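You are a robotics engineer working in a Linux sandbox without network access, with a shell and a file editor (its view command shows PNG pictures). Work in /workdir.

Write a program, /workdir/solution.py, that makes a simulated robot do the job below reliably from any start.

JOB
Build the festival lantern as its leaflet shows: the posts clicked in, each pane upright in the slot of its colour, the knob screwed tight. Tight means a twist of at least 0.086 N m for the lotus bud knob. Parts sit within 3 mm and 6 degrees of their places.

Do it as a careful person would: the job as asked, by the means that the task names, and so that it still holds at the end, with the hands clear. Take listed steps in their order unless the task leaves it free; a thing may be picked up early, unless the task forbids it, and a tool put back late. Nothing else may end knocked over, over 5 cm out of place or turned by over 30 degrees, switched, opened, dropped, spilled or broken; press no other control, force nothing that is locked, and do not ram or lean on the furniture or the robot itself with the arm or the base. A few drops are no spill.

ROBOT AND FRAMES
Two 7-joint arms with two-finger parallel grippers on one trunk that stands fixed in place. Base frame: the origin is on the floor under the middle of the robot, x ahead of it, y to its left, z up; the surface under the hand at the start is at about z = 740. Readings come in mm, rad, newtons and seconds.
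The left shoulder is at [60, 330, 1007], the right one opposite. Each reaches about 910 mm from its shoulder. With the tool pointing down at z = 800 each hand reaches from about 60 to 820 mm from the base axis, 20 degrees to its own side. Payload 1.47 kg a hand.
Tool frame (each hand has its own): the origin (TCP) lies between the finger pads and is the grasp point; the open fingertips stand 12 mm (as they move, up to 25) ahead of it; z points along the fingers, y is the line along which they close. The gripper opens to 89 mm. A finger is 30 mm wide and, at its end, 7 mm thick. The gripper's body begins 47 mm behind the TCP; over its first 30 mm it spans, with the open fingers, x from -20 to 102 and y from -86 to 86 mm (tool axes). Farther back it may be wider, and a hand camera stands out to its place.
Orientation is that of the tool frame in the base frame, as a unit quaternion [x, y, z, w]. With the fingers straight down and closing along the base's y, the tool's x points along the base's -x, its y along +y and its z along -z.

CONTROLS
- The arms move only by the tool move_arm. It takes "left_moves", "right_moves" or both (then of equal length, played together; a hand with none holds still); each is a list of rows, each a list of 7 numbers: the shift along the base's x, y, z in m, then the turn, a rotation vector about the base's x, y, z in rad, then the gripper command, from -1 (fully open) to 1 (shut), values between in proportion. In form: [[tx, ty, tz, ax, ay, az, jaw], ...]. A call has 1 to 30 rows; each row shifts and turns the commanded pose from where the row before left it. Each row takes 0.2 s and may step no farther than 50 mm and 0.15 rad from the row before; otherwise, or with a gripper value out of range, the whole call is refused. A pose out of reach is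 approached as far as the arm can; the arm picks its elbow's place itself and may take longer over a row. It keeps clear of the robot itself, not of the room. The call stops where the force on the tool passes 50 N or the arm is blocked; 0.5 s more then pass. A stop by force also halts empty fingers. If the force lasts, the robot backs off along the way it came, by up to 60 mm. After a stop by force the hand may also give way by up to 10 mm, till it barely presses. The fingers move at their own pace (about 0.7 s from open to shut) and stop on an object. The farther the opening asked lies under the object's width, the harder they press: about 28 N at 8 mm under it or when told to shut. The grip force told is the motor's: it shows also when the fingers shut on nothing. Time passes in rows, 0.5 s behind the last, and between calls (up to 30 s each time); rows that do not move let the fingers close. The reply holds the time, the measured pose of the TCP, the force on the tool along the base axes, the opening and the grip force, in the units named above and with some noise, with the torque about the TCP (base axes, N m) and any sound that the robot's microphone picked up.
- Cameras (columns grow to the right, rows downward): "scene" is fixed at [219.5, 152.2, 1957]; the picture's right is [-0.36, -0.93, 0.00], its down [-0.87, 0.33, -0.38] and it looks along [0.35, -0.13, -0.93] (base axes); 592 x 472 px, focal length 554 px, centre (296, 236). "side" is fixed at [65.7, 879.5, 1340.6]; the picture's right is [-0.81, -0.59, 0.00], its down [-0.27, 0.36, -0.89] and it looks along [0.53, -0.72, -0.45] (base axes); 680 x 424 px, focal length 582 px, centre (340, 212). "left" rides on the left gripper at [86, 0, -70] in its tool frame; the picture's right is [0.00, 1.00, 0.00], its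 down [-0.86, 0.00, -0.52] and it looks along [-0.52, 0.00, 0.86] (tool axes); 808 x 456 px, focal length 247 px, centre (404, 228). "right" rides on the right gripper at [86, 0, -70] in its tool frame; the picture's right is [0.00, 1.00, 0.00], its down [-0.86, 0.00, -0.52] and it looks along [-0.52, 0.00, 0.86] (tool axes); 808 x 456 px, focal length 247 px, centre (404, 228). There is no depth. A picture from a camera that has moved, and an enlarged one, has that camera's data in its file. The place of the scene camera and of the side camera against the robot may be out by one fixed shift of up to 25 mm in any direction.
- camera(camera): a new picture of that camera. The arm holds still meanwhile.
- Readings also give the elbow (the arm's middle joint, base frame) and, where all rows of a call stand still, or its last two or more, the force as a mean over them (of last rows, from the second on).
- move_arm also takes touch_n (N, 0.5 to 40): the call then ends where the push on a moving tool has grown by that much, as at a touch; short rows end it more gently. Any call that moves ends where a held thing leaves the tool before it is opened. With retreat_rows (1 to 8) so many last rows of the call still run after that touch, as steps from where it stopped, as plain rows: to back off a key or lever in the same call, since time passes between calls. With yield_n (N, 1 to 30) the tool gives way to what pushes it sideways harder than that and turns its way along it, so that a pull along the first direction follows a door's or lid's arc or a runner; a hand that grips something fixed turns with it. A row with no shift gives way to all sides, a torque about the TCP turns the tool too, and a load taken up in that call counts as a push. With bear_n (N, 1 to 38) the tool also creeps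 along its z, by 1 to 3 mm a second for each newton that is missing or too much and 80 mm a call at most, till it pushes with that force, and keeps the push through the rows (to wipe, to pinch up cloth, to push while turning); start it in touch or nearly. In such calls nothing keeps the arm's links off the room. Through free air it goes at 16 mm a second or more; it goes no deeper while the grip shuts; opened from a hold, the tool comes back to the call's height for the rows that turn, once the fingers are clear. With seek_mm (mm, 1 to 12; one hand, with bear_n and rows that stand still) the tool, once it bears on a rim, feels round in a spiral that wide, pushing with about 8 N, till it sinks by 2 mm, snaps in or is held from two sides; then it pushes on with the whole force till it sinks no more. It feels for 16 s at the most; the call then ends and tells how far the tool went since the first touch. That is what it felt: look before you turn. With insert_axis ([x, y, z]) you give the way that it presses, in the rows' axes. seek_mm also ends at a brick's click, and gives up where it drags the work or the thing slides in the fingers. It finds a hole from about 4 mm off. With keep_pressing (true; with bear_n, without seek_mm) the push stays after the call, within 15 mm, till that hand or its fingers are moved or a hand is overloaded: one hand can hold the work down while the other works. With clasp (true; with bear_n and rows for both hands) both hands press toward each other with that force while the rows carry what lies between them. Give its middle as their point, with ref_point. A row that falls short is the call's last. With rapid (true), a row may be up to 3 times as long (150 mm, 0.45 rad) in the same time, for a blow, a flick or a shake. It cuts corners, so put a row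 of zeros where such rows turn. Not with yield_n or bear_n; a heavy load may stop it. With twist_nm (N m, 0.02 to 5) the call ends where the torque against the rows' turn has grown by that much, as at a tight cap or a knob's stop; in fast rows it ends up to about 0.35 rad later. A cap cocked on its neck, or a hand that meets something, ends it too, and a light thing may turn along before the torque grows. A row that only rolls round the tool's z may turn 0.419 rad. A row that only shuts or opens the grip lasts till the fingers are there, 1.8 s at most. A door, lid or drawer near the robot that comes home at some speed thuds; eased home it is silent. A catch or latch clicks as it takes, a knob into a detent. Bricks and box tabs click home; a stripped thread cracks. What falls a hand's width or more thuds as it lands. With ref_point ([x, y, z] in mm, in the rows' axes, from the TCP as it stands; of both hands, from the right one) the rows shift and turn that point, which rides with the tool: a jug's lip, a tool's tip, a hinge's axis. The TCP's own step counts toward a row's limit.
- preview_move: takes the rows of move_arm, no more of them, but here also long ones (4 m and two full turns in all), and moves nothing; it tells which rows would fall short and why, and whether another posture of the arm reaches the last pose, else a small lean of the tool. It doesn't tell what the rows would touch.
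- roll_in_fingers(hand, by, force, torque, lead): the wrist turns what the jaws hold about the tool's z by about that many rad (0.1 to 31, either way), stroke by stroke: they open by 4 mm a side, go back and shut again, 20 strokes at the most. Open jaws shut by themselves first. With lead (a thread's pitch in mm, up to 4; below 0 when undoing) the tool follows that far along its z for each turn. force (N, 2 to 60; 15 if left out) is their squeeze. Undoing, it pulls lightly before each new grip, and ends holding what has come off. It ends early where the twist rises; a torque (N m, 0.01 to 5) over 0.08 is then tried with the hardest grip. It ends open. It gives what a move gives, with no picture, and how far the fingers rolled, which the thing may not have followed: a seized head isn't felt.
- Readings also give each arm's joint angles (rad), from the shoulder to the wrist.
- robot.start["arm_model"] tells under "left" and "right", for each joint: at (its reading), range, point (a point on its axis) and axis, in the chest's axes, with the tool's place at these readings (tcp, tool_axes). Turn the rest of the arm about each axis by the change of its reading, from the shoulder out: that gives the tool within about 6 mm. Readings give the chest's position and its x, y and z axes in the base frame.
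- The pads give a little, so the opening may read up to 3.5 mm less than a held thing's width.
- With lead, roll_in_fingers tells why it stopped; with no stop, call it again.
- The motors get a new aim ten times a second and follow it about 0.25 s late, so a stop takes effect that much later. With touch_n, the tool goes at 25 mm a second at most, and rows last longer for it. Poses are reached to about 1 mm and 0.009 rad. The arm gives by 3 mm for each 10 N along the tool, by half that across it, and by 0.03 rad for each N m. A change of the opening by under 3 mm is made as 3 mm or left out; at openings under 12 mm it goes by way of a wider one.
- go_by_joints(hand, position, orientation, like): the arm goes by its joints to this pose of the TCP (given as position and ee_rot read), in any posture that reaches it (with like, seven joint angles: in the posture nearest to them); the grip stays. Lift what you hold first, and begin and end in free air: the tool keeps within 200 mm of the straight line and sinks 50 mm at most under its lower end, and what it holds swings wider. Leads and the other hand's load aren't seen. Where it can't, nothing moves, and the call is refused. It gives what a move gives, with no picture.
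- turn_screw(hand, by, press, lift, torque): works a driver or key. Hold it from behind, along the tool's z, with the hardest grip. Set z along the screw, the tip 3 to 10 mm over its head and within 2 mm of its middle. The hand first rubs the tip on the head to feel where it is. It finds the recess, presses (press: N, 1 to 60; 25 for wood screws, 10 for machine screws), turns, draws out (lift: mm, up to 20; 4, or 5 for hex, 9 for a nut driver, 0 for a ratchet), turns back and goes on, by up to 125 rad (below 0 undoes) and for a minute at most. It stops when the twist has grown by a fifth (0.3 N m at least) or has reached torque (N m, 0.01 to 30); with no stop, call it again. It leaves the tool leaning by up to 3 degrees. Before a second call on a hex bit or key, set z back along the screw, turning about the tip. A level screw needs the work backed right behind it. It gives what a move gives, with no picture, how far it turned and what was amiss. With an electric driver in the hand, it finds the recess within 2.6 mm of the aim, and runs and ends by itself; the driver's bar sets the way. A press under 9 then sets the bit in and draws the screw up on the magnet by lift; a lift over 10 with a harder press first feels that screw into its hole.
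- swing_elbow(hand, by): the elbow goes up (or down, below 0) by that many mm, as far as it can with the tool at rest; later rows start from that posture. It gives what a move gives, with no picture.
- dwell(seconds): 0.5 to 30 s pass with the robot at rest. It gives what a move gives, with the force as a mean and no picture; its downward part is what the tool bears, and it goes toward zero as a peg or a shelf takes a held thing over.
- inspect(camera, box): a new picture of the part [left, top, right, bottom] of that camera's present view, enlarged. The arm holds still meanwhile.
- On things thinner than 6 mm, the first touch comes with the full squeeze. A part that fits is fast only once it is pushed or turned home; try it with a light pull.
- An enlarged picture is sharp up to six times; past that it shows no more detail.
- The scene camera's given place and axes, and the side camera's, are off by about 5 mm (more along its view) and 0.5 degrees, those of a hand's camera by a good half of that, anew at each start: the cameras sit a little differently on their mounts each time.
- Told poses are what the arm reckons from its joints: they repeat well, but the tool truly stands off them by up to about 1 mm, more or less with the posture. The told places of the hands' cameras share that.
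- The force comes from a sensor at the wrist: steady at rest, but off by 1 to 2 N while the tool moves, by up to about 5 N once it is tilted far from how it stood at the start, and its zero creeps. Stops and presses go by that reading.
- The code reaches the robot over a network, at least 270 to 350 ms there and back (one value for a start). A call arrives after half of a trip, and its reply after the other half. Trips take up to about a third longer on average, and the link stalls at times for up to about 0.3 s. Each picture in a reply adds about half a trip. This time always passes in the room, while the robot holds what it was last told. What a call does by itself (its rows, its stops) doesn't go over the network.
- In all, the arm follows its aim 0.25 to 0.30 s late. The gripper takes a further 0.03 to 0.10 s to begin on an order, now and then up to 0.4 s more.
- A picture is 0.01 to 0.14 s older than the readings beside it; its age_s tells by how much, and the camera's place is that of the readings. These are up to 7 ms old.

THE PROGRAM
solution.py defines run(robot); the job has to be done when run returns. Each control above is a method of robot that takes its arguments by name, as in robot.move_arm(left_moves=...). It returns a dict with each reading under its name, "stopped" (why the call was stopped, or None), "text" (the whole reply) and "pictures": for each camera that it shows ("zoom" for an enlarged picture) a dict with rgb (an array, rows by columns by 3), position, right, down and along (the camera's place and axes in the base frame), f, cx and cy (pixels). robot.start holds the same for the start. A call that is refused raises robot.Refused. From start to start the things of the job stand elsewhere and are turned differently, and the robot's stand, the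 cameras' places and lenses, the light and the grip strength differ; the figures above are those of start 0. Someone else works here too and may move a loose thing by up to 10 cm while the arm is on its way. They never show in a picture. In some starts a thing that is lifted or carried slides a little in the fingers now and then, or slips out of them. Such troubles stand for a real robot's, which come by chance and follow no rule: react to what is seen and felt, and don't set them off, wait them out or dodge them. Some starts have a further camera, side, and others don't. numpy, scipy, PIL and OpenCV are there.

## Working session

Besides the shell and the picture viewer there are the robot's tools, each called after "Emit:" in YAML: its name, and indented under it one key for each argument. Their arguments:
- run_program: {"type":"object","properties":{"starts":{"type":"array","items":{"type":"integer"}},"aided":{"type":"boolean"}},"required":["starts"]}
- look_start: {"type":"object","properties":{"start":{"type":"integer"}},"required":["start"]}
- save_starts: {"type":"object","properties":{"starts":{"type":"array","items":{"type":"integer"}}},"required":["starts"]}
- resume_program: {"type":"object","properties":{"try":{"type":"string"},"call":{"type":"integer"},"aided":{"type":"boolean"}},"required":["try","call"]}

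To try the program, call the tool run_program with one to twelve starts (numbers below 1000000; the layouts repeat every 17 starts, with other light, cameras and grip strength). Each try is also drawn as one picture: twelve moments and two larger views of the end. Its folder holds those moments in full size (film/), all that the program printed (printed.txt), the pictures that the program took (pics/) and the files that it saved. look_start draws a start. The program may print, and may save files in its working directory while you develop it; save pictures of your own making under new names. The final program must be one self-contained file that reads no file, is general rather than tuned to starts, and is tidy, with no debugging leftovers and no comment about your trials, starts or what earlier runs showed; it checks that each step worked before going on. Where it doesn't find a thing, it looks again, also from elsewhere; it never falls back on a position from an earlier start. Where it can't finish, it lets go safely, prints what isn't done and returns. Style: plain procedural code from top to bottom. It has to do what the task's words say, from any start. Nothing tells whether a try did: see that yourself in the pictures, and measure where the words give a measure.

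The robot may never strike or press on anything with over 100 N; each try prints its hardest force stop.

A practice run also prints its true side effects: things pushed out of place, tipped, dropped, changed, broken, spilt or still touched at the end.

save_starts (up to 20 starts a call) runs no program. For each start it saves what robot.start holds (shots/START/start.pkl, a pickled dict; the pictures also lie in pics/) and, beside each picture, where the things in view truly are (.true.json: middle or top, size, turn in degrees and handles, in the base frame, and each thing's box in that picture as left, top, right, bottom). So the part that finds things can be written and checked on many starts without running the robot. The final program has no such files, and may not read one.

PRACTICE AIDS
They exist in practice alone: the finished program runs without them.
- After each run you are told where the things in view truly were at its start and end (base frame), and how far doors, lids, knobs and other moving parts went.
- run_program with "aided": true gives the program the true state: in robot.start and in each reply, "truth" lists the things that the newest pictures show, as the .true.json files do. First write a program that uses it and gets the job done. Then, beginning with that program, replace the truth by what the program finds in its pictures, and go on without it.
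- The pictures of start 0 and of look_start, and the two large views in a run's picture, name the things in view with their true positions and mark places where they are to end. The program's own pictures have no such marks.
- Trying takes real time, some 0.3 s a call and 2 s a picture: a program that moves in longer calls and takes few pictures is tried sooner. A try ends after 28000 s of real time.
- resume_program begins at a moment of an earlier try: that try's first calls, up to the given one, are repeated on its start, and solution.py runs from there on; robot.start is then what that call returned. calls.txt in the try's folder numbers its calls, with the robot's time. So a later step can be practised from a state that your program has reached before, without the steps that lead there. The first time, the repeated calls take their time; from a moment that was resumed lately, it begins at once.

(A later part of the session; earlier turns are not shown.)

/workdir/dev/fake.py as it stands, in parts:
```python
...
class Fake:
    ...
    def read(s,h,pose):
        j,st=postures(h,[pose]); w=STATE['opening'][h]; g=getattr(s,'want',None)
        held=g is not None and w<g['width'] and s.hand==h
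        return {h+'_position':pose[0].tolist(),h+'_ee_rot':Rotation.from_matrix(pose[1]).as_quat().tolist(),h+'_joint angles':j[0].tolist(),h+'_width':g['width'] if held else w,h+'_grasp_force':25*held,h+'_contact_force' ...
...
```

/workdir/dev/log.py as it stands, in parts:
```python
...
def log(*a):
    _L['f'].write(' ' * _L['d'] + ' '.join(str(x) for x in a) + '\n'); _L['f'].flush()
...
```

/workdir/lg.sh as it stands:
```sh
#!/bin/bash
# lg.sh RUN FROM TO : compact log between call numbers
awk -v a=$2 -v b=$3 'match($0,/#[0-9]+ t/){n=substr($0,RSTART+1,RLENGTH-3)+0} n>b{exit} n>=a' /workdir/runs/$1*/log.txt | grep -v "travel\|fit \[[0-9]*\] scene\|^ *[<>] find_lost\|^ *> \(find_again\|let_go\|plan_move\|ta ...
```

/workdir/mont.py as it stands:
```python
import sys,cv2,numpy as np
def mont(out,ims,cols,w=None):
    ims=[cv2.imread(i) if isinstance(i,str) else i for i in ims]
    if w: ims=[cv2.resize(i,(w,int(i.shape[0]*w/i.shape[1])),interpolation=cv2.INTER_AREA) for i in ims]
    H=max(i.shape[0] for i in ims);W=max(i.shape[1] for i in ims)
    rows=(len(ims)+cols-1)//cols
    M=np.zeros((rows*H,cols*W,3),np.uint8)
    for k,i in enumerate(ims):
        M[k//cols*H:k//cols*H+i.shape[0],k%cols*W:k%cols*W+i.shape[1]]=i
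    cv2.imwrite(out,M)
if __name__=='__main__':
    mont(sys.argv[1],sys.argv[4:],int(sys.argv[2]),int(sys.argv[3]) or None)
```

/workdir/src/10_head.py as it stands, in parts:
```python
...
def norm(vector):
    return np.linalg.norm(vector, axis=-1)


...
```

```bash
cd /workdir; cat > dev/pk.py <<'E'
import sys,re
for r in sys.argv[1:]:
    print('==',r); prev={}; ctx=[]; last=''; pb=None
    for l in open(f'runs/{r}/log.txt'):
        s=l.strip()
        if s.startswith('> '): ctx.append(' '.join(s[2:].split()[:3]))
        elif s.startswith('< '): ctx.pop()
        elif s.startswith('#'): last=re.sub(r' +',' ',re.sub(r' T \[[^]]*\]','',s))[:95]
        elif s.startswith('PEEK'):
            cur={m[0]:(int(m[1]),int(m[2])) for m in re.findall(r'(\w+):(\d+)/(\d+)',s)}
            ch=[f"{k} {prev[k][0]}/{prev[k][1]}->{v[0]}/{v[1]}" for k,v in cur.items() if k in prev and (abs(v[0]-prev[k][0])>=1 or abs(v[1]-prev[k][1])>=3)]
            if ch: print(' ',ch,ctx[0],'/',ctx[-1],'|',last)
            prev.update(cur)
E
python3 dev/pk.py 024_start11 024_start13 024_start15 024_start16 | cut -c1-210
```

```text
== 024_start11
  ['lotus 1/69->2/68'] bring pane 1 / stand_free pane 1 | #555 t916 r6 [588.7 19.7 872. ] F [-0.8 0.6 -0.5] w 10.8 0.1
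== 024_start13
  ['moon 0/69->7/76'] bring pane 1 / enter pane 1 | #522 t860 r1 [538.8 -65.7 884.5] F [0.5 0.8 0.5] w 4.8 26.1
  ['lotus 0/69->2/71'] bring pane 1 / stand_free pane 1 | #530 t868 r6 [539.6 -65.4 872.5] F [0.4 0.4 0.6] w 10.8 0.0
  ['star 0/69->1/71'] bring pane 6 / stand_free pane 6 | #594 t950 r6 [471.6 -55.1 871.9] F [0.2 0.7 0.5] w 10.8 0.1
  ['star 1/71->1/68'] bring pane 3 / enter pane 3 | #654 t1022 r1 [445.8 9. 883. ] F [0.1 0.2 0.3] w 4.8 26.2
  ['star 1/68->0/69'] bring pane 3 / enter pane 3 | #658 t1025 r1 [445.8 9. 880.7] F [0.2 0.8 0.4] w 4.8 26.6
  ['star 0/69->1/71'] bring pane 3 / lower pane 3 | #660 t1027 r9 {'touch_n': 3} [445.7 9.1 871.8] F [0.5 0.4 0.9] w 4.8 26.4 stopped in row 7 (rig
  ['carp 0/69->2/68', 'star 1/71->0/69'] bring pane 3 / stand_free pane 3 | #662 t1030 r6 [445.7 9. 871.8] F [0.3 0.4 0.3] w 10.8 0.0
  ['star 0/69->1/71'] bring pane 3 / stand_free pane 3 | #664 t1033 r6 [445.7 9. 871.8] F [-0.1 0.7 0.5] w 16.8 0.2
  ['star 1/71->1/68'] bring pane 5 / enter pane 5 | #718 t1097 r1 [487.4 63.7 880.1] F [0. 0.6 0.3] w 4.8 26.1
  ['star 1/68->0/70'] bring pane 5 / lower pane 5 | #720 t1100 r9 {'touch_n': 3} [487.6 63.6 872.1] F [0.2 0.6 0.6] w 4.8 26.5 stopped in row 7 (ri
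  ['star 0/70->1/68'] bring pane 5 / stand_free pane 5 | #722 t1103 r6 [487.7 63.5 872.2] F [0.3 0.9 0.7] w 10.8 0.1
  ['carp 2/68->7/63', 'star 1/68->0/69'] set_panes_upright / grasp pane 4 | #747 t1140 r1 [594.8 -15. 870.9] F [-1.8 2.2 0.3] w 5.2 26.3
  ['moon 7/76->1/71'] set_panes_upright / straighten pane 4 | #749 t1142 r1 {'touch_n': 8} [583.8 -13.8 871.2] F [-1. 2.1 0. ] w 4.8 26.5
  ['moon 1/71->0/70'] set_panes_upright / straighten pane 4 | #751 t1143 r1 {'touch_n': 8} [583. -13.7 871.5] F [-0.4 1.5 -0.5] w 4.8 26.1
  ['moon 0/70->1/71'] set_panes_upright / stand_free pane 4 | #755 t1148 r6 [583.2 -13. 871.4] F [ 0.1 1.6 -0.2] w 10.8 0.1
  ['moon 1/71->3/67'] set_panes_upright / stand_free pane 4 | #757 t1151 r6 [583.2 -13. 871.4] F [ 0.2 1.4 -0.3] w 16.8 0.1
  ['moon 3/67->0/70'] set_panes_upright / stand_free pane 4 | #760 t1153 r1 [583.2 -13. 871.4] F [ 0.1 1.4 -0.5] w 4.8 26.7
  ['moon 0/71->1/71'] set_panes_upright / stand_free pane 4 | #766 t1159 r6 [583.6 -13.2 871.5] F [-0.2 1.4 -0.2] w 10.8 0.0
  ['moon 1/71->0/70'] set_panes_upright / grasp pane 3 | #787 t1190 r1 [458.5 7.5 871.2] F [-0.5 0.4 0.6] w 5.2 26.0
  ['carp 7/63->0/69', 'moon 0/70->1/70'] set_panes_upright / straighten pane 3 | #789 t1192 r1 {'touch_n': 8} [446.1 8.8 871.7] F [0.2 0.2 0.4] w 4.8 26.1
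  ['moon 1/70->0/70'] set_panes_upright / straighten pane 3 | #791 t1193 r1 {'touch_n': 8} [446.1 8.9 871.8] F [-0.6 0.5 0.8] w 4.8 26.6
  ['carp 0/70->2/71'] set_panes_upright / stand_free pane 3 | #795 t1198 r6 [445.2 9.1 871.8] F [-0.1 0.5 0.6] w 10.8 0.0
  ['carp 2/71->7/64', 'lotus 2/71->7/63'] bring knob [@roof] / screw knob @roof | #1018 t1500 roll_in_fingers r0 {'by': 20, 'force': 15, 'torque': 0.13, 'lead': 1.0} [512.8 1.1 
== 024_start15
  ['hare 1/69->0/69'] bring pane 4 / enter pane 4 | #458 t804 r1 [587. -24.1 883.5] F [-0.3 0.8 0.7] w 4.8 26.8
  ['moon 1/69->0/69'] bring pane 4 / stand_free pane 4 | #466 t813 r6 [587.2 -23.3 871.9] F [0. 0.7 1.2] w 10.8 0.1
  ['lotus 0/70->3/66'] bring pane 1 / stand_free pane 1 | #540 t908 r6 [541. -74.1 871.4] F [-0.1 0.7 1.2] w 16.8 0.0
  ['lotus 3/66->0/70'] bring pane 1 / stand_free pane 1 | #543 t910 r1 [541. -74.2 871.4] F [-0.2 0.7 1.2] w 4.8 25.9
  ['lotus 0/70->1/71'] bring pane 1 / stand_free pane 1 | #547 t914 r1 [540.3 -74.7 871.6] F [-0.4 1.5 1.6] w 4.8 26.0
  ['lotus 1/71->0/70'] bring pane 1 / stand_free pane 1 | #549 t916 r6 [540.7 -74.8 871.6] F [-0.1 1. 1.2] w 10.8 0.0
  ['star 0/69->1/70'] bring pane 6 / stand_free pane 6 | #619 t1006 r6 [472.1 -59. 872.2] F [0.2 0.4 1.3] w 10.8 0.1
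  ['star 1/68->0/69'] bring pane 3 / enter pane 3 | #669 t1072 r1 [452. 5.3 881.7] F [0.3 1.5 0.5] w 4.8 26.2
  ['star 0/69->1/70'] bring pane 3 / lower pane 3 | #673 t1076 r9 {'touch_n': 3} [452. 5. 871.6] F [0.3 0.7 1.8] w 4.8 26.4 stopped in row 7 (right
  ['star 1/70->0/69'] bring pane 3 / stand_free pane 3 | #675 t1079 r6 [452. 5. 871.6] F [0.5 0.5 1.3] w 10.8 0.1
== 024_start16
  ['hare 0/69->7/63'] bring pane 3 / enter pane 3 | #513 t899 r1 [422.8 1.5 882.7] F [-0.1 1.3 -0.1] w 4.9 26.1
  ['moon 0/69->2/71'] bring pane 3 / stand_free pane 3 | #519 t906 r6 [423.2 1.2 872.1] F [0.4 0.2 0.1] w 10.8 0.0
  ['moon 2/71->3/72'] bring pane 3 / stand_free pane 3 | #521 t909 r6 [423.2 1.2 872.1] F [0.4 0.9 0.2] w 16.7 0.0
  ['moon 3/72->0/69'] bring pane 3 / stand_free pane 3 | #524 t912 r1 [423.2 1.1 872. ] F [0.5 0.6 0.1] w 4.9 26.5
  ['star 0/69->1/68'] bring pane 1 / stand_free pane 1 | #722 t1152 r6 [507.5 84.8 871.6] F [0.7 0.3 0.1] w 10.8 0.0
  ['carp 1/70->0/69'] bring pane 4 / stand_free pane 4 | #780 t1227 r6 [557.4 35. 871.8] F [0.5 0.3 0. ] w 10.8 0.0
  ['star 1/70->0/69'] bring pane 2 / lower pane 2 | #844 t1309 r8 {'touch_n': 3} [536.6 -33.2 871.4] F [1. 0.2 0.4] w 4.9 26.6 stopped in row 6 (ri
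  ['hare 7/63->6/63'] set_panes_upright / grasp pane 5 | #873 t1354 l1 [475.3 -35.6 871.3] F [ 0.2 -0.5 1.2] w 4.9 26.8
  ['hare 6/63->0/69', 'star 0/69->1/70'] set_panes_upright / straighten pane 5 | #875 t1356 l1 {'touch_n': 8} [472.6 -46.7 871.9] F [-0.2 -0.4 3.4] w 4.9 26.4
  ['star 1/70->0/69'] set_panes_upright / straighten pane 5 | #877 t1358 l1 {'touch_n': 8} [472.1 -47.4 871.7] F [ 1.3 -0.1 3.5] w 4.9 26.0
  ['hare 0/69->3/66', 'star 0/70->1/69'] set_panes_upright / stand_free pane 5 | #881 t1363 l6 [471.6 -48. 870.7] F [ 0.2 -0.5 1.1] w 16.7 0.1
  ['star 1/69->0/69'] set_panes_upright / let_go left 17 | #884 t1366 l1 [471.6 -48. 870.7] F [ 0.3 -0.5 0.8] w 16.7 0.1
  ['hare 3/66->7/75'] set_panes_upright / let_go left 17 | #886 t1368 l2 [470.5 -48.3 935.6] F [-0.1 0. 0.1] w 16.7 0.0
  ['hare 7/76->0/69'] set_panes_upright / straighten pane 5 | #905 t1397 r2 {'touch_n': 8} [471.2 -46.7 871.3] F [0.8 0.1 0.4] w 4.9 26.4
  ['hare 0/69->1/70'] set_panes_upright / stand_free pane 5 | #909 t1401 r6 [471.6 -46.4 871.4] F [0.8 0.5 0.1] w 10.8 0.0
  ['hare 1/70->0/69'] set_panes_upright / stand_free pane 5 | #911 t1404 r6 [471.6 -46.4 871.4] F [ 0.9 0.2 -0.2] w 16.7 0.0
```

```bash
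cd /workdir; cat > dev/pk2.py <<'E'
import sys,re,numpy as np
N=dict(orange='hare',blue='moon',green='lotus',yellow='star',red='carp',purple='drum')
for r in sys.argv[1:]:
    L=open(f'runs/{r}/log.txt').read().split('\n'); col={}
    for l in L:
        m=re.match(r'END (pane \d) .* (\w+)$',l)
        if m: col[m[1]]=N[m[2]]
    cur={}; ctx=[]; out=[]; base=None
    for l in L:
        s=l.strip()
        if s.startswith('> '): ctx.append(s[2:].split()[0])
        elif s.startswith('< '): ctx.pop()
        elif s.startswith('PEEK'):
            cur.update({m[0]:(int(m[1]),int(m[2])) for m in re.findall(r'(\w+):(\d+)/(\d+)',s)})
        m=re.match(r'fit .*? base \[([^]]*)\]',s)
        if m: base=np.array(m[1].split(),float)
        m=re.match(r'fit .*? (pane \d) \[([^]]*)\] yaw \S+ z \[([^]]*)\]',s)
        if m and ctx[-1] in('stand_free','fit_seated') and col[m[1]] in cur:
            p=np.array(m[2].split(),float); u=(p-base)[:2]
            if np.linalg.norm(u)>90: continue
            rad=np.linalg.norm(u); u/=rad; z=np.array(m[3].split(),float)@u
            t=cur[col[m[1]]]
            out.append(f"{ctx[-1][0]}{z:+.1f}({t[0]}/{t[1]})")
    print(r,' '.join(out))
E
python3 dev/pk2.py 024_start11 024_start13 024_start15 024_start16; ./lg.sh 024_start11 565 729 | sed 's/ T \[[^]]*\]//' | grep -v "^#\|^fit\|PEEK" | awk '{printf "%s; ", $0}' | cut -c1-3000
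```

```text
024_start11 s-0.8(0/69) f-0.4(0/69) s+1.0(0/69) f+0.8(0/69) s-1.5(2/68) f-1.5(2/68)
024_start13 s+0.0(0/70) f-0.1(0/70) s+0.3(0/69) f-0.2(0/69) s+0.3(2/71) f+1.8(2/71) s+1.6(1/71) f+1.7(1/71) s-1.1(2/68) f-1.7(2/68) s+0.1(0/70) f+0.0(0/70) s-2.8(3/67) s-0.3(1/71) f-0.3(1/71) s+1.9(2/71) f+1.8(2/71)
024_start15 s+1.1(1/71) f+0.9(1/71) s+0.1(0/69) f-0.2(0/69) s-2.6(3/66) s+0.1(0/70) f-0.0(0/70) s+1.1(1/70) f+1.3(1/70) s-0.9(0/69) f+0.1(0/69) s+0.1(0/69) f+0.1(0/69)
024_start16 s-0.6(0/69) f-0.2(0/69) s+3.0(3/72) s+0.8(0/69) f+0.7(0/69) s+0.7(0/70) f+0.5(0/70) s-2.4(0/69) s-0.4(1/68) f-1.4(1/68) s-0.2(0/69) f-0.4(0/69) s-0.5(0/69) f-0.3(0/69) s-1.0(3/66) f+6.9(7/75) s-0.2(0/69) f+1.0(0/69)
< look_at True ; < grasp True ; < take True ; > put pane 6 @rack 0.00; > watch left pane 6 @rack; < watch True ; < look_at_joint True ; > insert pane 6 @rack 0.00; < look_at_joint True ; > enter pane 6 @rack 0.00 [0. 0. 0.] [-1. 0. 0.5]; < enter True ; > lower pane 6 @rack; < lower True ; < insert True ; < put True ; > release pane 6 @rack right; > fit_seated pane 6 @rack [view:right view:left]; < fit_seated True ; < release True ; < plan_move [@base right grip0/5 3.14 0.00] ; > grasp pane 6 right grip0/5 3.14; < look_at True ; < grasp True ; < take True ; > put pane 6 @base 0.00; < put False ; > find_seated pane 6 scene; > fit_seated pane 6 @rack [view:scene]; < fit_seated True ; < find_seated True ; < plan_move [@rack right grip50/59 0.00 0.00] ; > grasp pane 6 right grip50/59 0.00; < look_at True ; < grasp False ; < take False ; > find rack view:scene [689.1 -231.6 751. ] 140; < find True ; < plan_move [@base right grip15/5 0.00 0.00] ; > grasp pane 6 right grip15/5 0.00; > find rack view:right [618.1 -229.4 751. ] 150; < find True ; < look_at False ; < grasp False ; < take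 False ; < plan_move [@base right grip0/5 3.14 0.00] ; > grasp pane 6 right grip0/5 3.14; < look_at True ; < grasp False ; < take False ; < plan_move [@base right grip0/5 3.14 0.00] ; > grasp pane 6 right grip0/5 3.14; < look_at True ; < grasp False ; < take False ; < plan_move [@base right grip0/5 3.14 0.00] ; > grasp pane 6 right grip0/5 3.14; < look_at True ; < grasp False ; < take False ; < plan_move [@base right grip0/5 3.14 0.00] ; > grasp pane 6 right grip0/5 3.14; < look_at True ; < grasp False ; < take False ; < plan_move [@base right grip0/5 3.14 0.00] ; > grasp pane 6 right grip0/5 3.14; < look_at True ; < grasp False ; < take False ; < plan_move [@base right grip0/5 3.14 0.00] ; > grasp pane 6 right grip0/5 3.14; < look_at True ; < grasp False ; < take False ; < bring False (20s); END leaflet [833.7 365.7 739.7] yaw -2.5 z [-0.2 -0. ] None False None; END base [524. -2.6 740.2] yaw -10.9 z [0.1 -0.1] None False None; END roof [861.4 -406.5 740. ] yaw 44.2 z [-0. 0.] None False None; END frame [585.7 478.8 740. ] yaw 15.0 z [-0. -0.] None False None; END rack [689. -229.8 740. ] yaw -91.5 z [0. 0.] None False None; END block [692.6 218.1 740. ] yaw -7.3 z [0.1 0. ] None False None; END drum [523. -2.1 796.2] yaw -26.3 z [0.2 -0.6] lamp False None; END lamp [523.9 -2.3 758.2] yaw 34.2 z [-0. -0.1] base False None; END knob [480.7 283.4 740. ] yaw 53.6 z [-0. -0.] None False None; END post 1 [550.1 -78.1 758.1] yaw -41.0 z [0.4 -0.3] base False None; END pane 1 [589.2 20.5 758. ] yaw -69.9 z [-1.5 -0.3] base False green; END post 2 [602.6 -17.6 758. ] yaw 15.0 z [0.2 -0. ] base False None; END pane 2 [472. 42.6 758.4] yaw -131.6 z [0.4 -0. ] base False orange; END post 3 [471.5 -63. 758.3] yaw -40.6 z [0.2 -0.2] base False None; END pane 3 [671.5 -228.2 746. ] yaw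 -91.5 z [5.5 -0.1] rack False red; END post 4 [576.2 58.2 758.2] yaw 15.1 z [0.3 -0.1] base False None;
```

```bash
cd /workdir; W=150 ./lg.sh 024_start11 636 690 | sed 's/ T \[[^]]*\]//' | grep -v PEEK | head -60
```

```text
#637 t1013 r2 T5 [636. -229.6 860.3] F [-1.2 0.9 -0.5] w 17.2 0.0 
#639 t1015 r1 T5 [635.8 -229.3 859.4] F [-1.2 0.3 -0.6] w 17.2 0.0 
#641 t1016 r1 [635.6 -229.4 859.5] F [-2.5 0.5 -0.5] w 4.8 26.4 
< grasp True 
#643 t1019 r1 T6 [635.9 -229.3 887.8] F [-1.3 0.9 -0.6] w 4.8 26.4 
< take True 
> put pane 6 @base 0.00
#645 t1021 r13 [625.7 -180.3 967.5] F [-0.9 0.7 -0.4] w 0.0 20.5 STOP5 the held thing left the tool; 
< put False 
> find_seated pane 6 scene
> fit_seated pane 6 @rack [view:scene]
< fit_seated True 
< find_seated True 
< plan_move [@rack right grip50/59 0.00 0.00] 
> grasp pane 6 right grip50/59 0.00
#650 t1029 r19 [602.3 -227.4 896. ] F [-1.6 -0.7 2.1] w 74.0 0.0 
fit [332] right rack [689.1 -231.6 739.7] yaw -91.7 z [-0. 0.] moved [-0.2 -0.2 -0.3] 0.2deg ev 0.80 0.37 240
fit [333] right pane 6 [636.6 -228.8 745.6] yaw -91.9 z [-3.3 0.1] moved [-0. 1. -0.1] 0.4deg ev 0.67 0.57 96
< look_at True 
< grasp False 
< take False 
> find rack view:scene [689.1 -231.6 751. ] 140
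< find True 
< plan_move [@base right grip15/5 0.00 0.00] 
> grasp pane 6 right grip15/5 0.00
#655 t1039 r28 [679.9 -251.4 920.6] F [-1.3 0.6 -0.8] w 16.4 0.1 
fit [342] right rack [619.1 -228.1 740. ] yaw 88.8 z [-0. -0.] moved [-0. -0.7 -0. ] 0.4deg ev 0.63 0.25 329
fit [343] right rack [619.1 -228.1 740. ] yaw 88.8 z [-0. -0.] moved [-0. -0.7 -0. ] 0.4deg ev 0.63 0.25 329
> find rack view:right [618.1 -229.4 751. ] 150
fit [344] right rack [689. -229.5 739.7] yaw -91.1 z [0.1 0. ] moved [0.2 0.3 -0.3] 0.1deg ev 0.82 0.37 345
< find True 
< look_at False 
< grasp False 
< take False 
< plan_move [@base right grip0/5 3.14 0.00] 
> grasp pane 6 right grip0/5 3.14
#661 t1046 r6 [626.5 -227.2 923.5] F [-1.4 0.3 -0.5] w 16.4 0.1 
fit [352] right rack [688.7 -230. 739.6] yaw -91.5 z [-0. 0.] moved [-0.4 -0.5 -0.4] 0.4deg ev 0.85 0.41 378
fit [353] right pane 6 [635.7 -226.5 745.6] yaw -91.6 z [8.1 0.1] moved [-0.6 0.9 0. ] 0.4deg ev 0.57 0.62 258
< look_at True 
< grasp False 
< take False 
< plan_move [@base right grip0/5 3.14 0.00] 
> grasp pane 6 right grip0/5 3.14
#665 t1051 r3 [663. -226.6 934.3] F [-1.1 1.1 -1.1] w 12.4 0.0 
fit [361] right rack [689.2 -229.6 739.8] yaw -91.4 z [0. 0.] moved [-0.5 -0.6 -0.2] 0.8deg ev 0.89 0.45 400
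fit [362] right pane 6 [635. -225.3 746.2] yaw -92.3 z [8.9 -0.3] moved [-1.8 0.9 0.3] 1.3deg ev 0.51 0.48 184
< look_at True 
#668 t1053 r1 [662.7 -226.5 930.2] F [-0.9 0.6 -1.1] w 12.4 0.0 
#670 t1057 r2 T5 [657.7 -225.5 886.7] F [-1.5 0.4 -0.3] w 12.4 0.0 STOP2 the force on the tool changed 
#672 t1058 r1 [657.2 -225.5 887.1] F [-0.7 0.5 0.4] w 12.4 0.4 
#674 t1060 r2 [666. -226. 949.5] F [-1.1 0.7 -1.4] w 12.4 0.1 
< grasp False 
< take False 
< plan_move [@base right grip0/5 3.14 0.00] 
> grasp pane 6 right grip0/5 3.14
#677 t1063 r2 [664.6 -225.9 934.2] F [-1.1 0.4 -1.1] w 12.4 0.0 
fit [369] right rack [689.1 -229.5 739.8] yaw -91.4 z [0. 0.] moved [-0.2 0.1 -0.2] 0.1deg ev 0.90 0.44 400
fit [370] right pane 6 [637.8 -226. 745.6] yaw -90.6 z [7. -0.2] moved [1.1 -0.8 -0.2] 1.3deg ev 0.58 0.35 209
< look_at True 
```

```bash
cd /workdir; ls runs/024_start11/pics | tail -5; python3 mont.py v/a.png 3 640 runs/024_start11/f0332.jpg runs/024_start11/f0333.jpg runs/024_start11/f0353.jpg runs/024_start11/f0361.jpg runs/024_start11/f0362.jpg runs/024_start11/f0370.jpg
```

```text
767_scene.png
769_scene.json
769_scene.png
771_scene.json
771_scene.png
```

View /workdir/v/a.png

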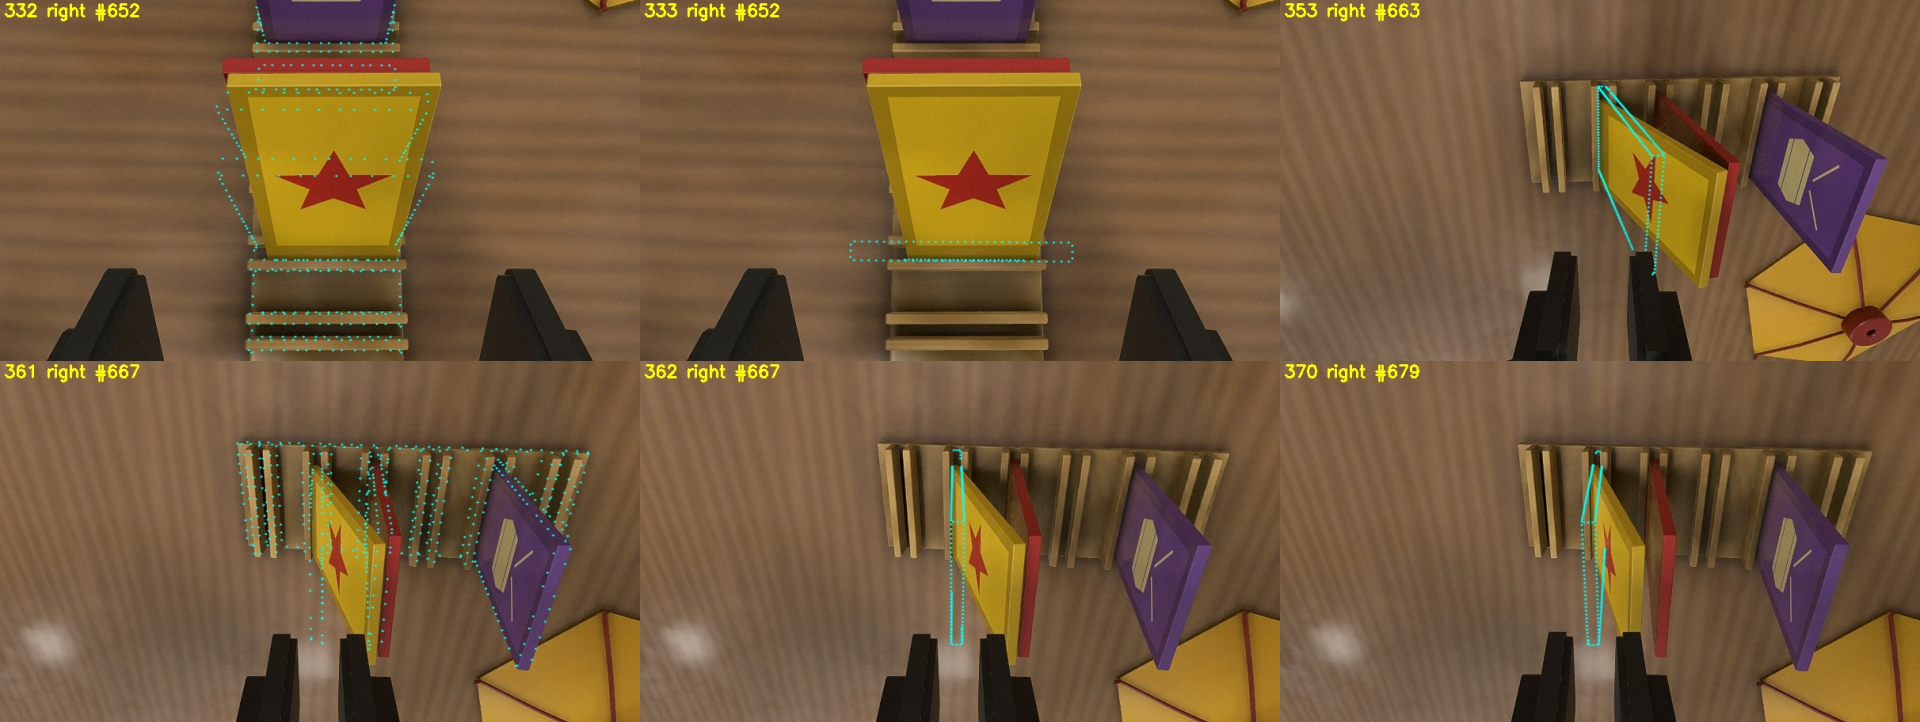

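```bash
cd /workdir
grep -l "left the tool" runs/*/log.txt runs/*/calls.txt 2>/dev/null | head -20; for f in $(grep -l "left the tool" runs/*/log.txt); do echo "== $f"; grep -B8 "left the tool" $f | grep "#\|> put" | sed 's/ T \[[^]]*\]//; s/^ *//; s/  */ /g' | cut -c1-330 | tail -4; done; grep -c . /dev/null; grep -h "thud" runs/*/log.txt | wc -l
```

```text
runs/015_start0/log.txt
runs/022_start7/log.txt
runs/024_start11/log.txt
== runs/015_start0/log.txt
#62 t142 l1 [403.1 -54.7 773.2] F [0.2 0.5 0.3] w 24.2 16.2 
#63 t143 l1 {'touch_n': 6} [403.1 -54.4 784.6] F [ 0.2 0.4 -0.3] w 24.2 16.5 
> put knob @None 5.24
#64 t151 l30 [ 468.2 -298. 783.2] F [ 0.5 -0.2 0.1] w 17.6 0.1 stopped in row 30 (left hand): the held thing left the tool; the commanded pose is now the measured one stopped in row 30 (left hand): the held thing left the tool; the commanded pose is now the measured one
== runs/022_start7/log.txt
#419 t683 r2 [544.9 28.5 899.6] F [ 0.2 -0.9 -0.5] w 0.0 20.6 
#420 t686 r8 [544.8 28.8 900.5] F [-0.4 -0.3 1.7] w 10.1 0.0 
#421 t688 r6 [545.2 28.9 900.3] F [ 0.2 -0.6 2.1] w 16.8 0.3 
#423 t690 r1 [545.3 28.8 900. ] F [ 0.1 -1. 1.7] w 0.0 21.0 stopped in row 1 (right hand): the held thing left the tool; the commanded pose is now the measured one stopped in row 1 (right hand): the held thing left the tool; the commanded pose is now the measured one
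== runs/024_start11/log.txt
#641 t1016 r1 [ 635.6 -229.4 859.5] F [-2.5 0.5 -0.5] w 4.8 26.4 
#643 t1019 r1 {'touch_n': 6} [ 635.9 -229.3 887.8] F [-1.3 0.9 -0.6] w 4.8 26.4 
> put pane 6 @base 0.00
#645 t1021 r13 [ 625.7 -180.3 967.5] F [-0.9 0.7 -0.4] w 0.0 20.5 stopped in row 5 (right hand): the held thing left the tool; the commanded pose is now the measured one stopped in row 5 (right hand): the held thing left the tool; the commanded pose is now the measured one
0
1
```

```bash
cd /workdir; cat dev/slides.py; W=150 ./lg.sh 024_start11 52 123 | sed 's/ T \[[^]]*\]//' | grep -v "^#\|PEEK" | grep -v "fit.*base" | awk '{printf "%s; ", $0}' | cut -c1-2600; echo;  W=150 ./lg.sh 024_start16 96 168 | sed 's/ T \[[^]]*\]//' | grep -v "^#\|PEEK\|^fit" | awk '{printf "%s; ", $0}' | cut -c1-1500
```

```text
import re,sys,glob,numpy as np
for f in sorted(sum([glob.glob(f'runs/{a}*/log.txt') for a in sys.argv[1:]],[])):
    out=[];n=0;inj=False;first=False;carries=0
    for l in open(f):
        m=re.search(r'#(\d+) t(\d+)',l)
        if m:
            n=int(m[1]); t=int(m[2])
            if 'left the tool' in l: out.append(f'#{n}t{t}:LEFT')
        if '< take True' in l: carries+=1
        if '> look_at_joint' in l: inj=True;first=True;low='[] 0.1' in l
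        elif inj and first and l.strip().startswith('fit'):
            first=False
            m=re.search(r'\] \w+ (\w+).*moved \[(.*?)\] ([\d.]+)deg ev ([\d.]+)',l)
            d=np.linalg.norm([float(x) for x in m[2].split()])
            if d>3.5 or float(m[3])>3 or float(m[4])<.7: out.append(f"#{n}t{t}:{m[1]}{'L' if low else ''} {d:.0f}mm {m[3]}d ev{m[4]}")
    print(f[5:-8],carries,'carries:',', '.join(out[:14]))
fit [59] right lamp [910.1 -119.6 739.8] yaw -0.0 z [0. -0.1] moved [-0.6 0.1 -0.2] 0.1deg ev 0.99 0.71 154; < look_at True ; < grasp False ; < take False ; < plan_move [@base right grip55/5 6.22 0.59] ; > grasp lamp right grip55/5 6.22; fit [68] right lamp [910.4 -119.4 739.6] yaw -0.0 z [-0. -0.] moved [0.3 0.2 -0.4] 0.1deg ev 0.99 0.67 297; < look_at True ; < grasp False ; < take False ; < plan_move [@base right grip65/5 6.15 0.65] ; > grasp lamp right grip65/5 6.15; fit [77] right lamp [910.4 -119.4 739.4] yaw -0.0 z [-0.1 -0. ] moved [-0.1 0. -0.6] 0.1deg ev 0.99 0.67 339; < look_at True ; < grasp False ; < take False ; < plan_move [@base right grip45/5 0.26 0.59] ; > grasp lamp right grip45/5 0.26; fit [85] right lamp [910.8 -118.8 739.8] yaw -0.0 z [0. -0.1] moved [0.4 0.6 -0.2] 0.1deg ev 0.97 0.70 158; < look_at True ; < grasp False ; < take False ; < plan_move [@base right grip65/30 6.09 0.65] ; > grasp lamp right grip65/30 6.09; fit [94] right lamp [910.5 -119. 739.3] yaw -0.0 z [-0.1 -0. ] moved [0.7 -0.2 -0.7] 0.1deg ev 1.00 0.68 359; < look_at True ; < grasp True ; < take True ; > put lamp @base 0.65; > watch left lamp @base; < watch True ; fit [95, 96, 97] right lamp [662.2 -21.3 783.3] yaw 36.4 z [0.2 -0.4] moved [0.9 -0.4 -1. ] 0.5deg ev 0.95 0.62 818; fit [98, 99, 100] right lamp [662.2 -21.3 783.1] yaw 36.3 z [0.2 -0.4] moved [0.3 -0.7 -0.9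] 0.5deg ev 0.95 0.62 818; < look_at_joint True ; > insert lamp @base 0.79; fit [101, 102] right lamp [661.5 -21.4 771.8] yaw 37.2 z [-0.2 0.1] moved [-0.1 -0. -0.4] 0.1deg ev 0.93 0.64 532; < look_at_joint True ; > enter lamp @base 0.79 [0. 0. 0.] [-0.8 -2.3 3.5]; < enter True ; > lower lamp @base; < lower True ; < insert True ; < put True ; > release lamp @base right; fit [103, 104] right lamp [661.5 -21.1 757.6] yaw 36.7 z [-0.1 -0.1] moved [-0.4 0.3 -0.4] 0.1deg ev 0.99 0.66 680; < fit_seated True ; < release True ; < bring True (12s); CHECKPOINT 123 bring drum; > bring drum [@lamp]; < plan_move [@lamp left grip50/54 6.15 5.11] ; > grasp drum left grip50/54 6.15; 

< look_at True ; < grasp False ; < take False ; < plan_move [@lamp left grip50/54 6.02 5.50] ; > grasp drum left grip50/54 6.02; < look_at True ; < grasp False ; < take False ; < plan_move [@lamp left grip35/54 6.02 5.56] ; > grasp drum left grip35/54 6.02; < look_at True ; < grasp False ; < take False ; < plan_move [@lamp left grip50/54 6.02 5.50] ; > grasp drum left grip50/54 6.02; < look_at True ; < grasp False ; < take False ; < plan_move [@lamp left grip50/54 6.09 5.56] ; > grasp drum left grip50/54 6.09; < look_at True ; < grasp True ; < take True ; > put drum @lamp 5.56; > watch right drum @lamp; < watch True ; < look_at_joint True ; > insert drum @lamp 5.69; < look_at_joint True ; > enter drum @lamp 5.69 [0. 0. 0.] [0.2 0.4 -0.1]; < enter True ; > lower drum @lamp; < lower True ; < insert True ; < put True ; > release drum @lamp left; > fit_seated drum @lamp [view:left view:right]; < fit_seated True ; < release True ; < bring True (9s); CHECKPOINT 168 slide_base ; > slide_base; > plan_slide base [490. 20. 740.]; < plan_slide [left grip45/14.8 3.14] ; > grasp base left grip45/14.8 3.14; 
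```

```bash
cd /workdir; W=150 ./lg.sh 024_start11 52 72 | sed 's/ T \[[^]]*\]//' | grep  "^#\|grasp" | head -22; echo;  W=150 ./lg.sh 024_start16 96 130 | sed 's/ T \[[^]]*\]//' | grep  "^#\|grasp" | head -32; python3 dev/slides.py 023 024 | cut -c1-330
```

```text
#55 t138 r30 [579.4 -524. 994.8] F [-0.3 0. 1. ] w 16.8 0.0 
#56 t141 r12 [419.6 -699.8 1039.9] F [-0.3 -0.2 0. ] w 16.8 0.0 
#57 t143 go_by_joints r0 [420. -699.4 1039.8] F [0. -0.2 0. ] w 16.8 0.0 
#58 t150 r30 [854.6 -135.8 872. ] F [-0.8 -1.8 2.9] w 16.8 0.1 
#59 t151 r1 [854.6 -136.3 871.9] F [-0.5 -2. 2.9] w 16.8 0.1 
#61 t153 r1 [857.6 -134.3 869.9] F [-0.5 -1.7 2.5] w 16.8 0.1 
#62 t156 r2 T5 [898.5 -122.7 827.2] F [-0.6 -1.6 2.7] w 16.8 0.0 
#63 t157 r1 [899.3 -122.4 827.2] F [-0.5 -1.5 3.3] w 11.6 27.9 
#64 t159 r1 [899.3 -122.5 827.1] F [-0.3 -1.8 2.6] w 17.2 0.1 
#65 t161 r2 [855.2 -134.5 872.8] F [-0.3 -1.5 2.9] w 17.2 0.0 
< grasp False 
> grasp lamp right grip55/5 6.22
#67 t166 r8 [843.6 -116.2 861.5] F [-0.8 -2. 3. ] w 17.2 0.0 
#69 t167 r1 [847.5 -116.2 860.9] F [-0.5 -2.2 3.6] w 17.2 0.0 
#70 t171 r2 T5 [896.4 -118.5 824. ] F [-0.8 -1.9 3.1] w 17.2 0.0 
#71 t172 r1 T5 [896.3 -118.6 825.6] F [-0.8 -1.8 2.7] w 17.2 0.0 
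#72 t173 r1 [896.3 -118.7 825.3] F [-0.7 -2. 3. ] w 11.6 27.5 

#98 t211 r14 [419.1 -701. 1040.6] F [0.2 -0.2 0. ] w 88.8 0.1 
#99 t218 l29 [419.5 700.3 1040.4] F [-0.2 -0.2 0.3] w 69.1 0.1 
#100 t225 l30 [793.9 169.1 884.3] F [-0.3 0.5 0.2] w 69.1 0.1 
#101 t228 l8 [793.7 51.8 816.6] F [-0.1 0.7 0. ] w 69.1 0.0 
#102 t229 l1 [794. 52. 815.] F [-0.1 0.6 -0.2] w 69.1 0.2 
#104 t231 l1 [795.7 50.1 812. ] F [0. 0.6 0.1] w 69.1 0.0 
#105 t234 l2 T5 [840.6 39.9 772.1] F [0.3 0.8 0.2] w 69.1 0.0 
#106 t235 l1 T5 [840.1 38.4 772.1] F [-0.2 0.7 0.2] w 69.1 0.2 
#107 t237 l1 [840.1 38.3 772.2] F [-0.2 0.9 0.1] w 52.4 2.4 
#108 t238 l1 [840.1 38.3 772.2] F [-0.1 0.7 0.1] w 69.1 0.0 
#109 t240 l2 [792.5 51.5 813.9] F [0.1 0.7 0.1] w 69.1 0.0 
< grasp False 
> grasp drum left grip50/54 6.02
#111 t244 l2 [798.5 50.1 813. ] F [-0.2 0.8 -0.1] w 69.1 0.1 
#112 t245 l1 [798.5 50.3 811.8] F [-0.1 0.4 0.4] w 69.1 0.1 
#114 t247 l1 [802.9 49.2 809.3] F [0.1 0.9 0. ] w 69.1 0.0 
#115 t251 l2 T5 [847.5 37.9 769.3] F [-0.2 0.6 -0.2] w 69.1 0.1 
#116 t252 l1 [847.7 37.3 769.8] F [-0.2 0.6 1.6] w 52.4 2.7 
#117 t253 l1 [847.6 37.4 768.6] F [-0.1 0.6 0.2] w 69.1 0.2 
#118 t255 l2 [799. 50.9 810. ] F [0. 0.1 0.1] w 69.1 0.1 
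< grasp False 
> grasp drum left grip35/54 6.02
#120 t258 l4 [811. 47.5 826.1] F [-0.1 0.1 0. ] w 69.1 0.0 
#121 t260 l1 [810.7 47.3 824.4] F [-0.1 0.1 0.3] w 69.1 0.1 
#123 t261 l1 [814.1 47.7 819.8] F [0. 0.3 0.1] w 69.1 0.0 
#124 t265 l2 T5 [848.3 37.9 770.6] F [-0.1 0. 0.2] w 69.1 0.1 
#125 t266 l1 [848.2 38.1 770.2] F [-0.2 0. 0.1] w 52.4 2.2 
#126 t267 l1 [848.2 38.1 770.2] F [-0.3 0.3 0.2] w 69.1 0.0 
#127 t269 l2 [811.4 47.5 823.9] F [0. 0.3 0.5] w 69.1 0.0 
< grasp False 
> grasp drum left grip50/54 6.02
#129 t273 l4 [799.5 52.8 813. ] F [-0.3 0.4 0. ] w 69.1 0.0 
023_start0 20 carries: 
023_start10 19 carries: 
023_start14 19 carries: 
023_start3 22 carries: 
023_start7 20 carries: 
023_start9 18 carries: 
024_start11 14 carries: #645t1021:LEFT
024_start13 19 carries: 
024_start15 18 carries: 
024_start16 20 carries: #937t1447:frame 2mm 0.4d ev0.55, #944t1453:frame 0mm 0.2d ev0.67, #1138t1829:knob 2mm 3.1d ev0.89
```

```bash
cd /workdir; for f in runs/02[34]*/log.txt runs/017*/log.txt; do awk '/> grasp drum/{p=1; g=$5} p&&/^ *#/{l=$0} p&&/< grasp True/{match(l,/ w [0-9.]* [0-9.]*/); printf "%s%s; ", g, substr(l,RSTART,RLENGTH); p=0}' $f; done; echo; grep -n "w 5[0-9]" runs/024_start16/log.txt | awk '{for(i=1;i<NF;i++) if($i=="w") printf "%s/%s ", $(i+1), $(i+2)}' | cut -c1-400; echo; W=150 ./lg.sh 022_start7 385 420 | sed 's/ T \[[^]]*\]//' | grep "^#\|> put\|take" | tail -22
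```

```text
grip50/54 w 53.4 6.2; grip35/54 w 52.9 4.8; grip20/54 w 52.8 3.8; grip35/54 w 52.8 7.4; grip45/54 w 53.5 7.2; grip20/54 w 53.2 5.8; grip50/54 w 53.6 7.7; grip0/54 w 52.4 3.7; grip20/54 w 53.6 7.3; grip50/54 w 52.9 4.2; grip50/54 w 53.4 7.5; grip35/54 w 53.3 5.4; grip45/54 w 53.5 7.3; 
52.4/2.4 52.4/2.7 52.4/2.2 52.4/3.0 52.9/4.2 52.9/3.6 52.9/3.7 52.9/3.6 52.9/3.2 52.9/3.9 52.9/3.6 52.9/3.6 52.9/3.4 52.9/3.6 52.9/3.4 52.9/2.9 52.9/3.4 52.9/3.6 52.4/2.9 58.9/22.8 58.9/23.1 58.9/23.3 58.9/22.6 58.9/22.5 58.9/23.0 58.9/23.3 58.9/23.0 58.9/22.9 58.9/23.2 58.9/22.9 58.9/23.2 58.9/22.8 58.9/23.4 58.9/23.0 58.9/23.0 58.9/23.3 58.9/23.5 50.8/0.1 50.8/0.1 50.8/0.0 50.8/0.0 50.8/0.0 50.8

#396 t650 r1 [543. 28.5 902.5] F [-0.1 -1.3 -0.6] w 0.0 21.4 
#397 t650 r1 [544.3 28.7 901.9] F [-0.2 -0.9 -0.6] w 0.0 21.1 
#398 t652 r2 [544.1 29.4 901.8] F [0. -1.3 -0.7] w 0.0 21.2 
#399 t654 r8 [544.1 29.3 901.8] F [0.1 -1.2 -0.6] w 12.0 0.0 
#400 t657 r6 [544.1 29.3 901.8] F [0.1 -1.3 -0.8] w 16.8 0.0 
#402 t659 r1 [544.1 29.3 901.8] F [0.1 -1.2 -0.7] w 0.0 21.2 
#403 t660 r1 [544.4 29.4 901.8] F [0. -1.2 -0.8] w 0.0 21.5 
#404 t661 r1 [544.5 28.5 900.7] F [0.2 -1.1 -0.6] w 0.0 21.2 
#405 t662 r2 [544.6 28.4 900.6] F [0.1 -1.1 -0.7] w 0.0 21.2 
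#406 t665 r8 [544.6 28.4 900.6] F [0.2 -1.1 -0.6] w 12.0 0.0 
#407 t667 r6 [544.6 28.4 900.6] F [0.2 -1.1 -0.5] w 16.8 0.1 
#409 t669 r1 [544.6 28.4 900.7] F [0.2 -1. -0.5] w 0.0 21.2 
#410 t670 r1 [544.4 29.5 901.7] F [0. -1.2 -0.7] w 0.0 21.0 
#411 t671 r1 [544.9 28.1 900. ] F [0. -1. -0.4] w 0.0 20.3 
#412 t673 r2 [544.8 28.2 900. ] F [0.1 -1. -0.3] w 0.0 21.8 
#413 t675 r8 [545.6 29. 900.6] F [0.1 -1. 0. ] w 10.1 0.0 
#414 t678 r6 [545.6 29. 900.6] F [0.1 -0.9 -0.5] w 16.8 0.0 
#416 t680 r1 [545.6 29. 900.6] F [0. -1. -0.4] w 0.0 21.0 
#417 t681 r1 [544.4 29.3 902. ] F [0. -0.9 -0.7] w 0.0 21.4 
#418 t682 r1 [544.7 28.6 899.4] F [0.1 -0.9 -0.5] w 0.0 21.2 
#419 t683 r2 [544.9 28.5 899.6] F [0.2 -0.9 -0.5] w 0.0 20.6 
#420 t686 r8 [544.8 28.8 900.5] F [-0.4 -0.3 1.7] w 10.1 0.0 
```

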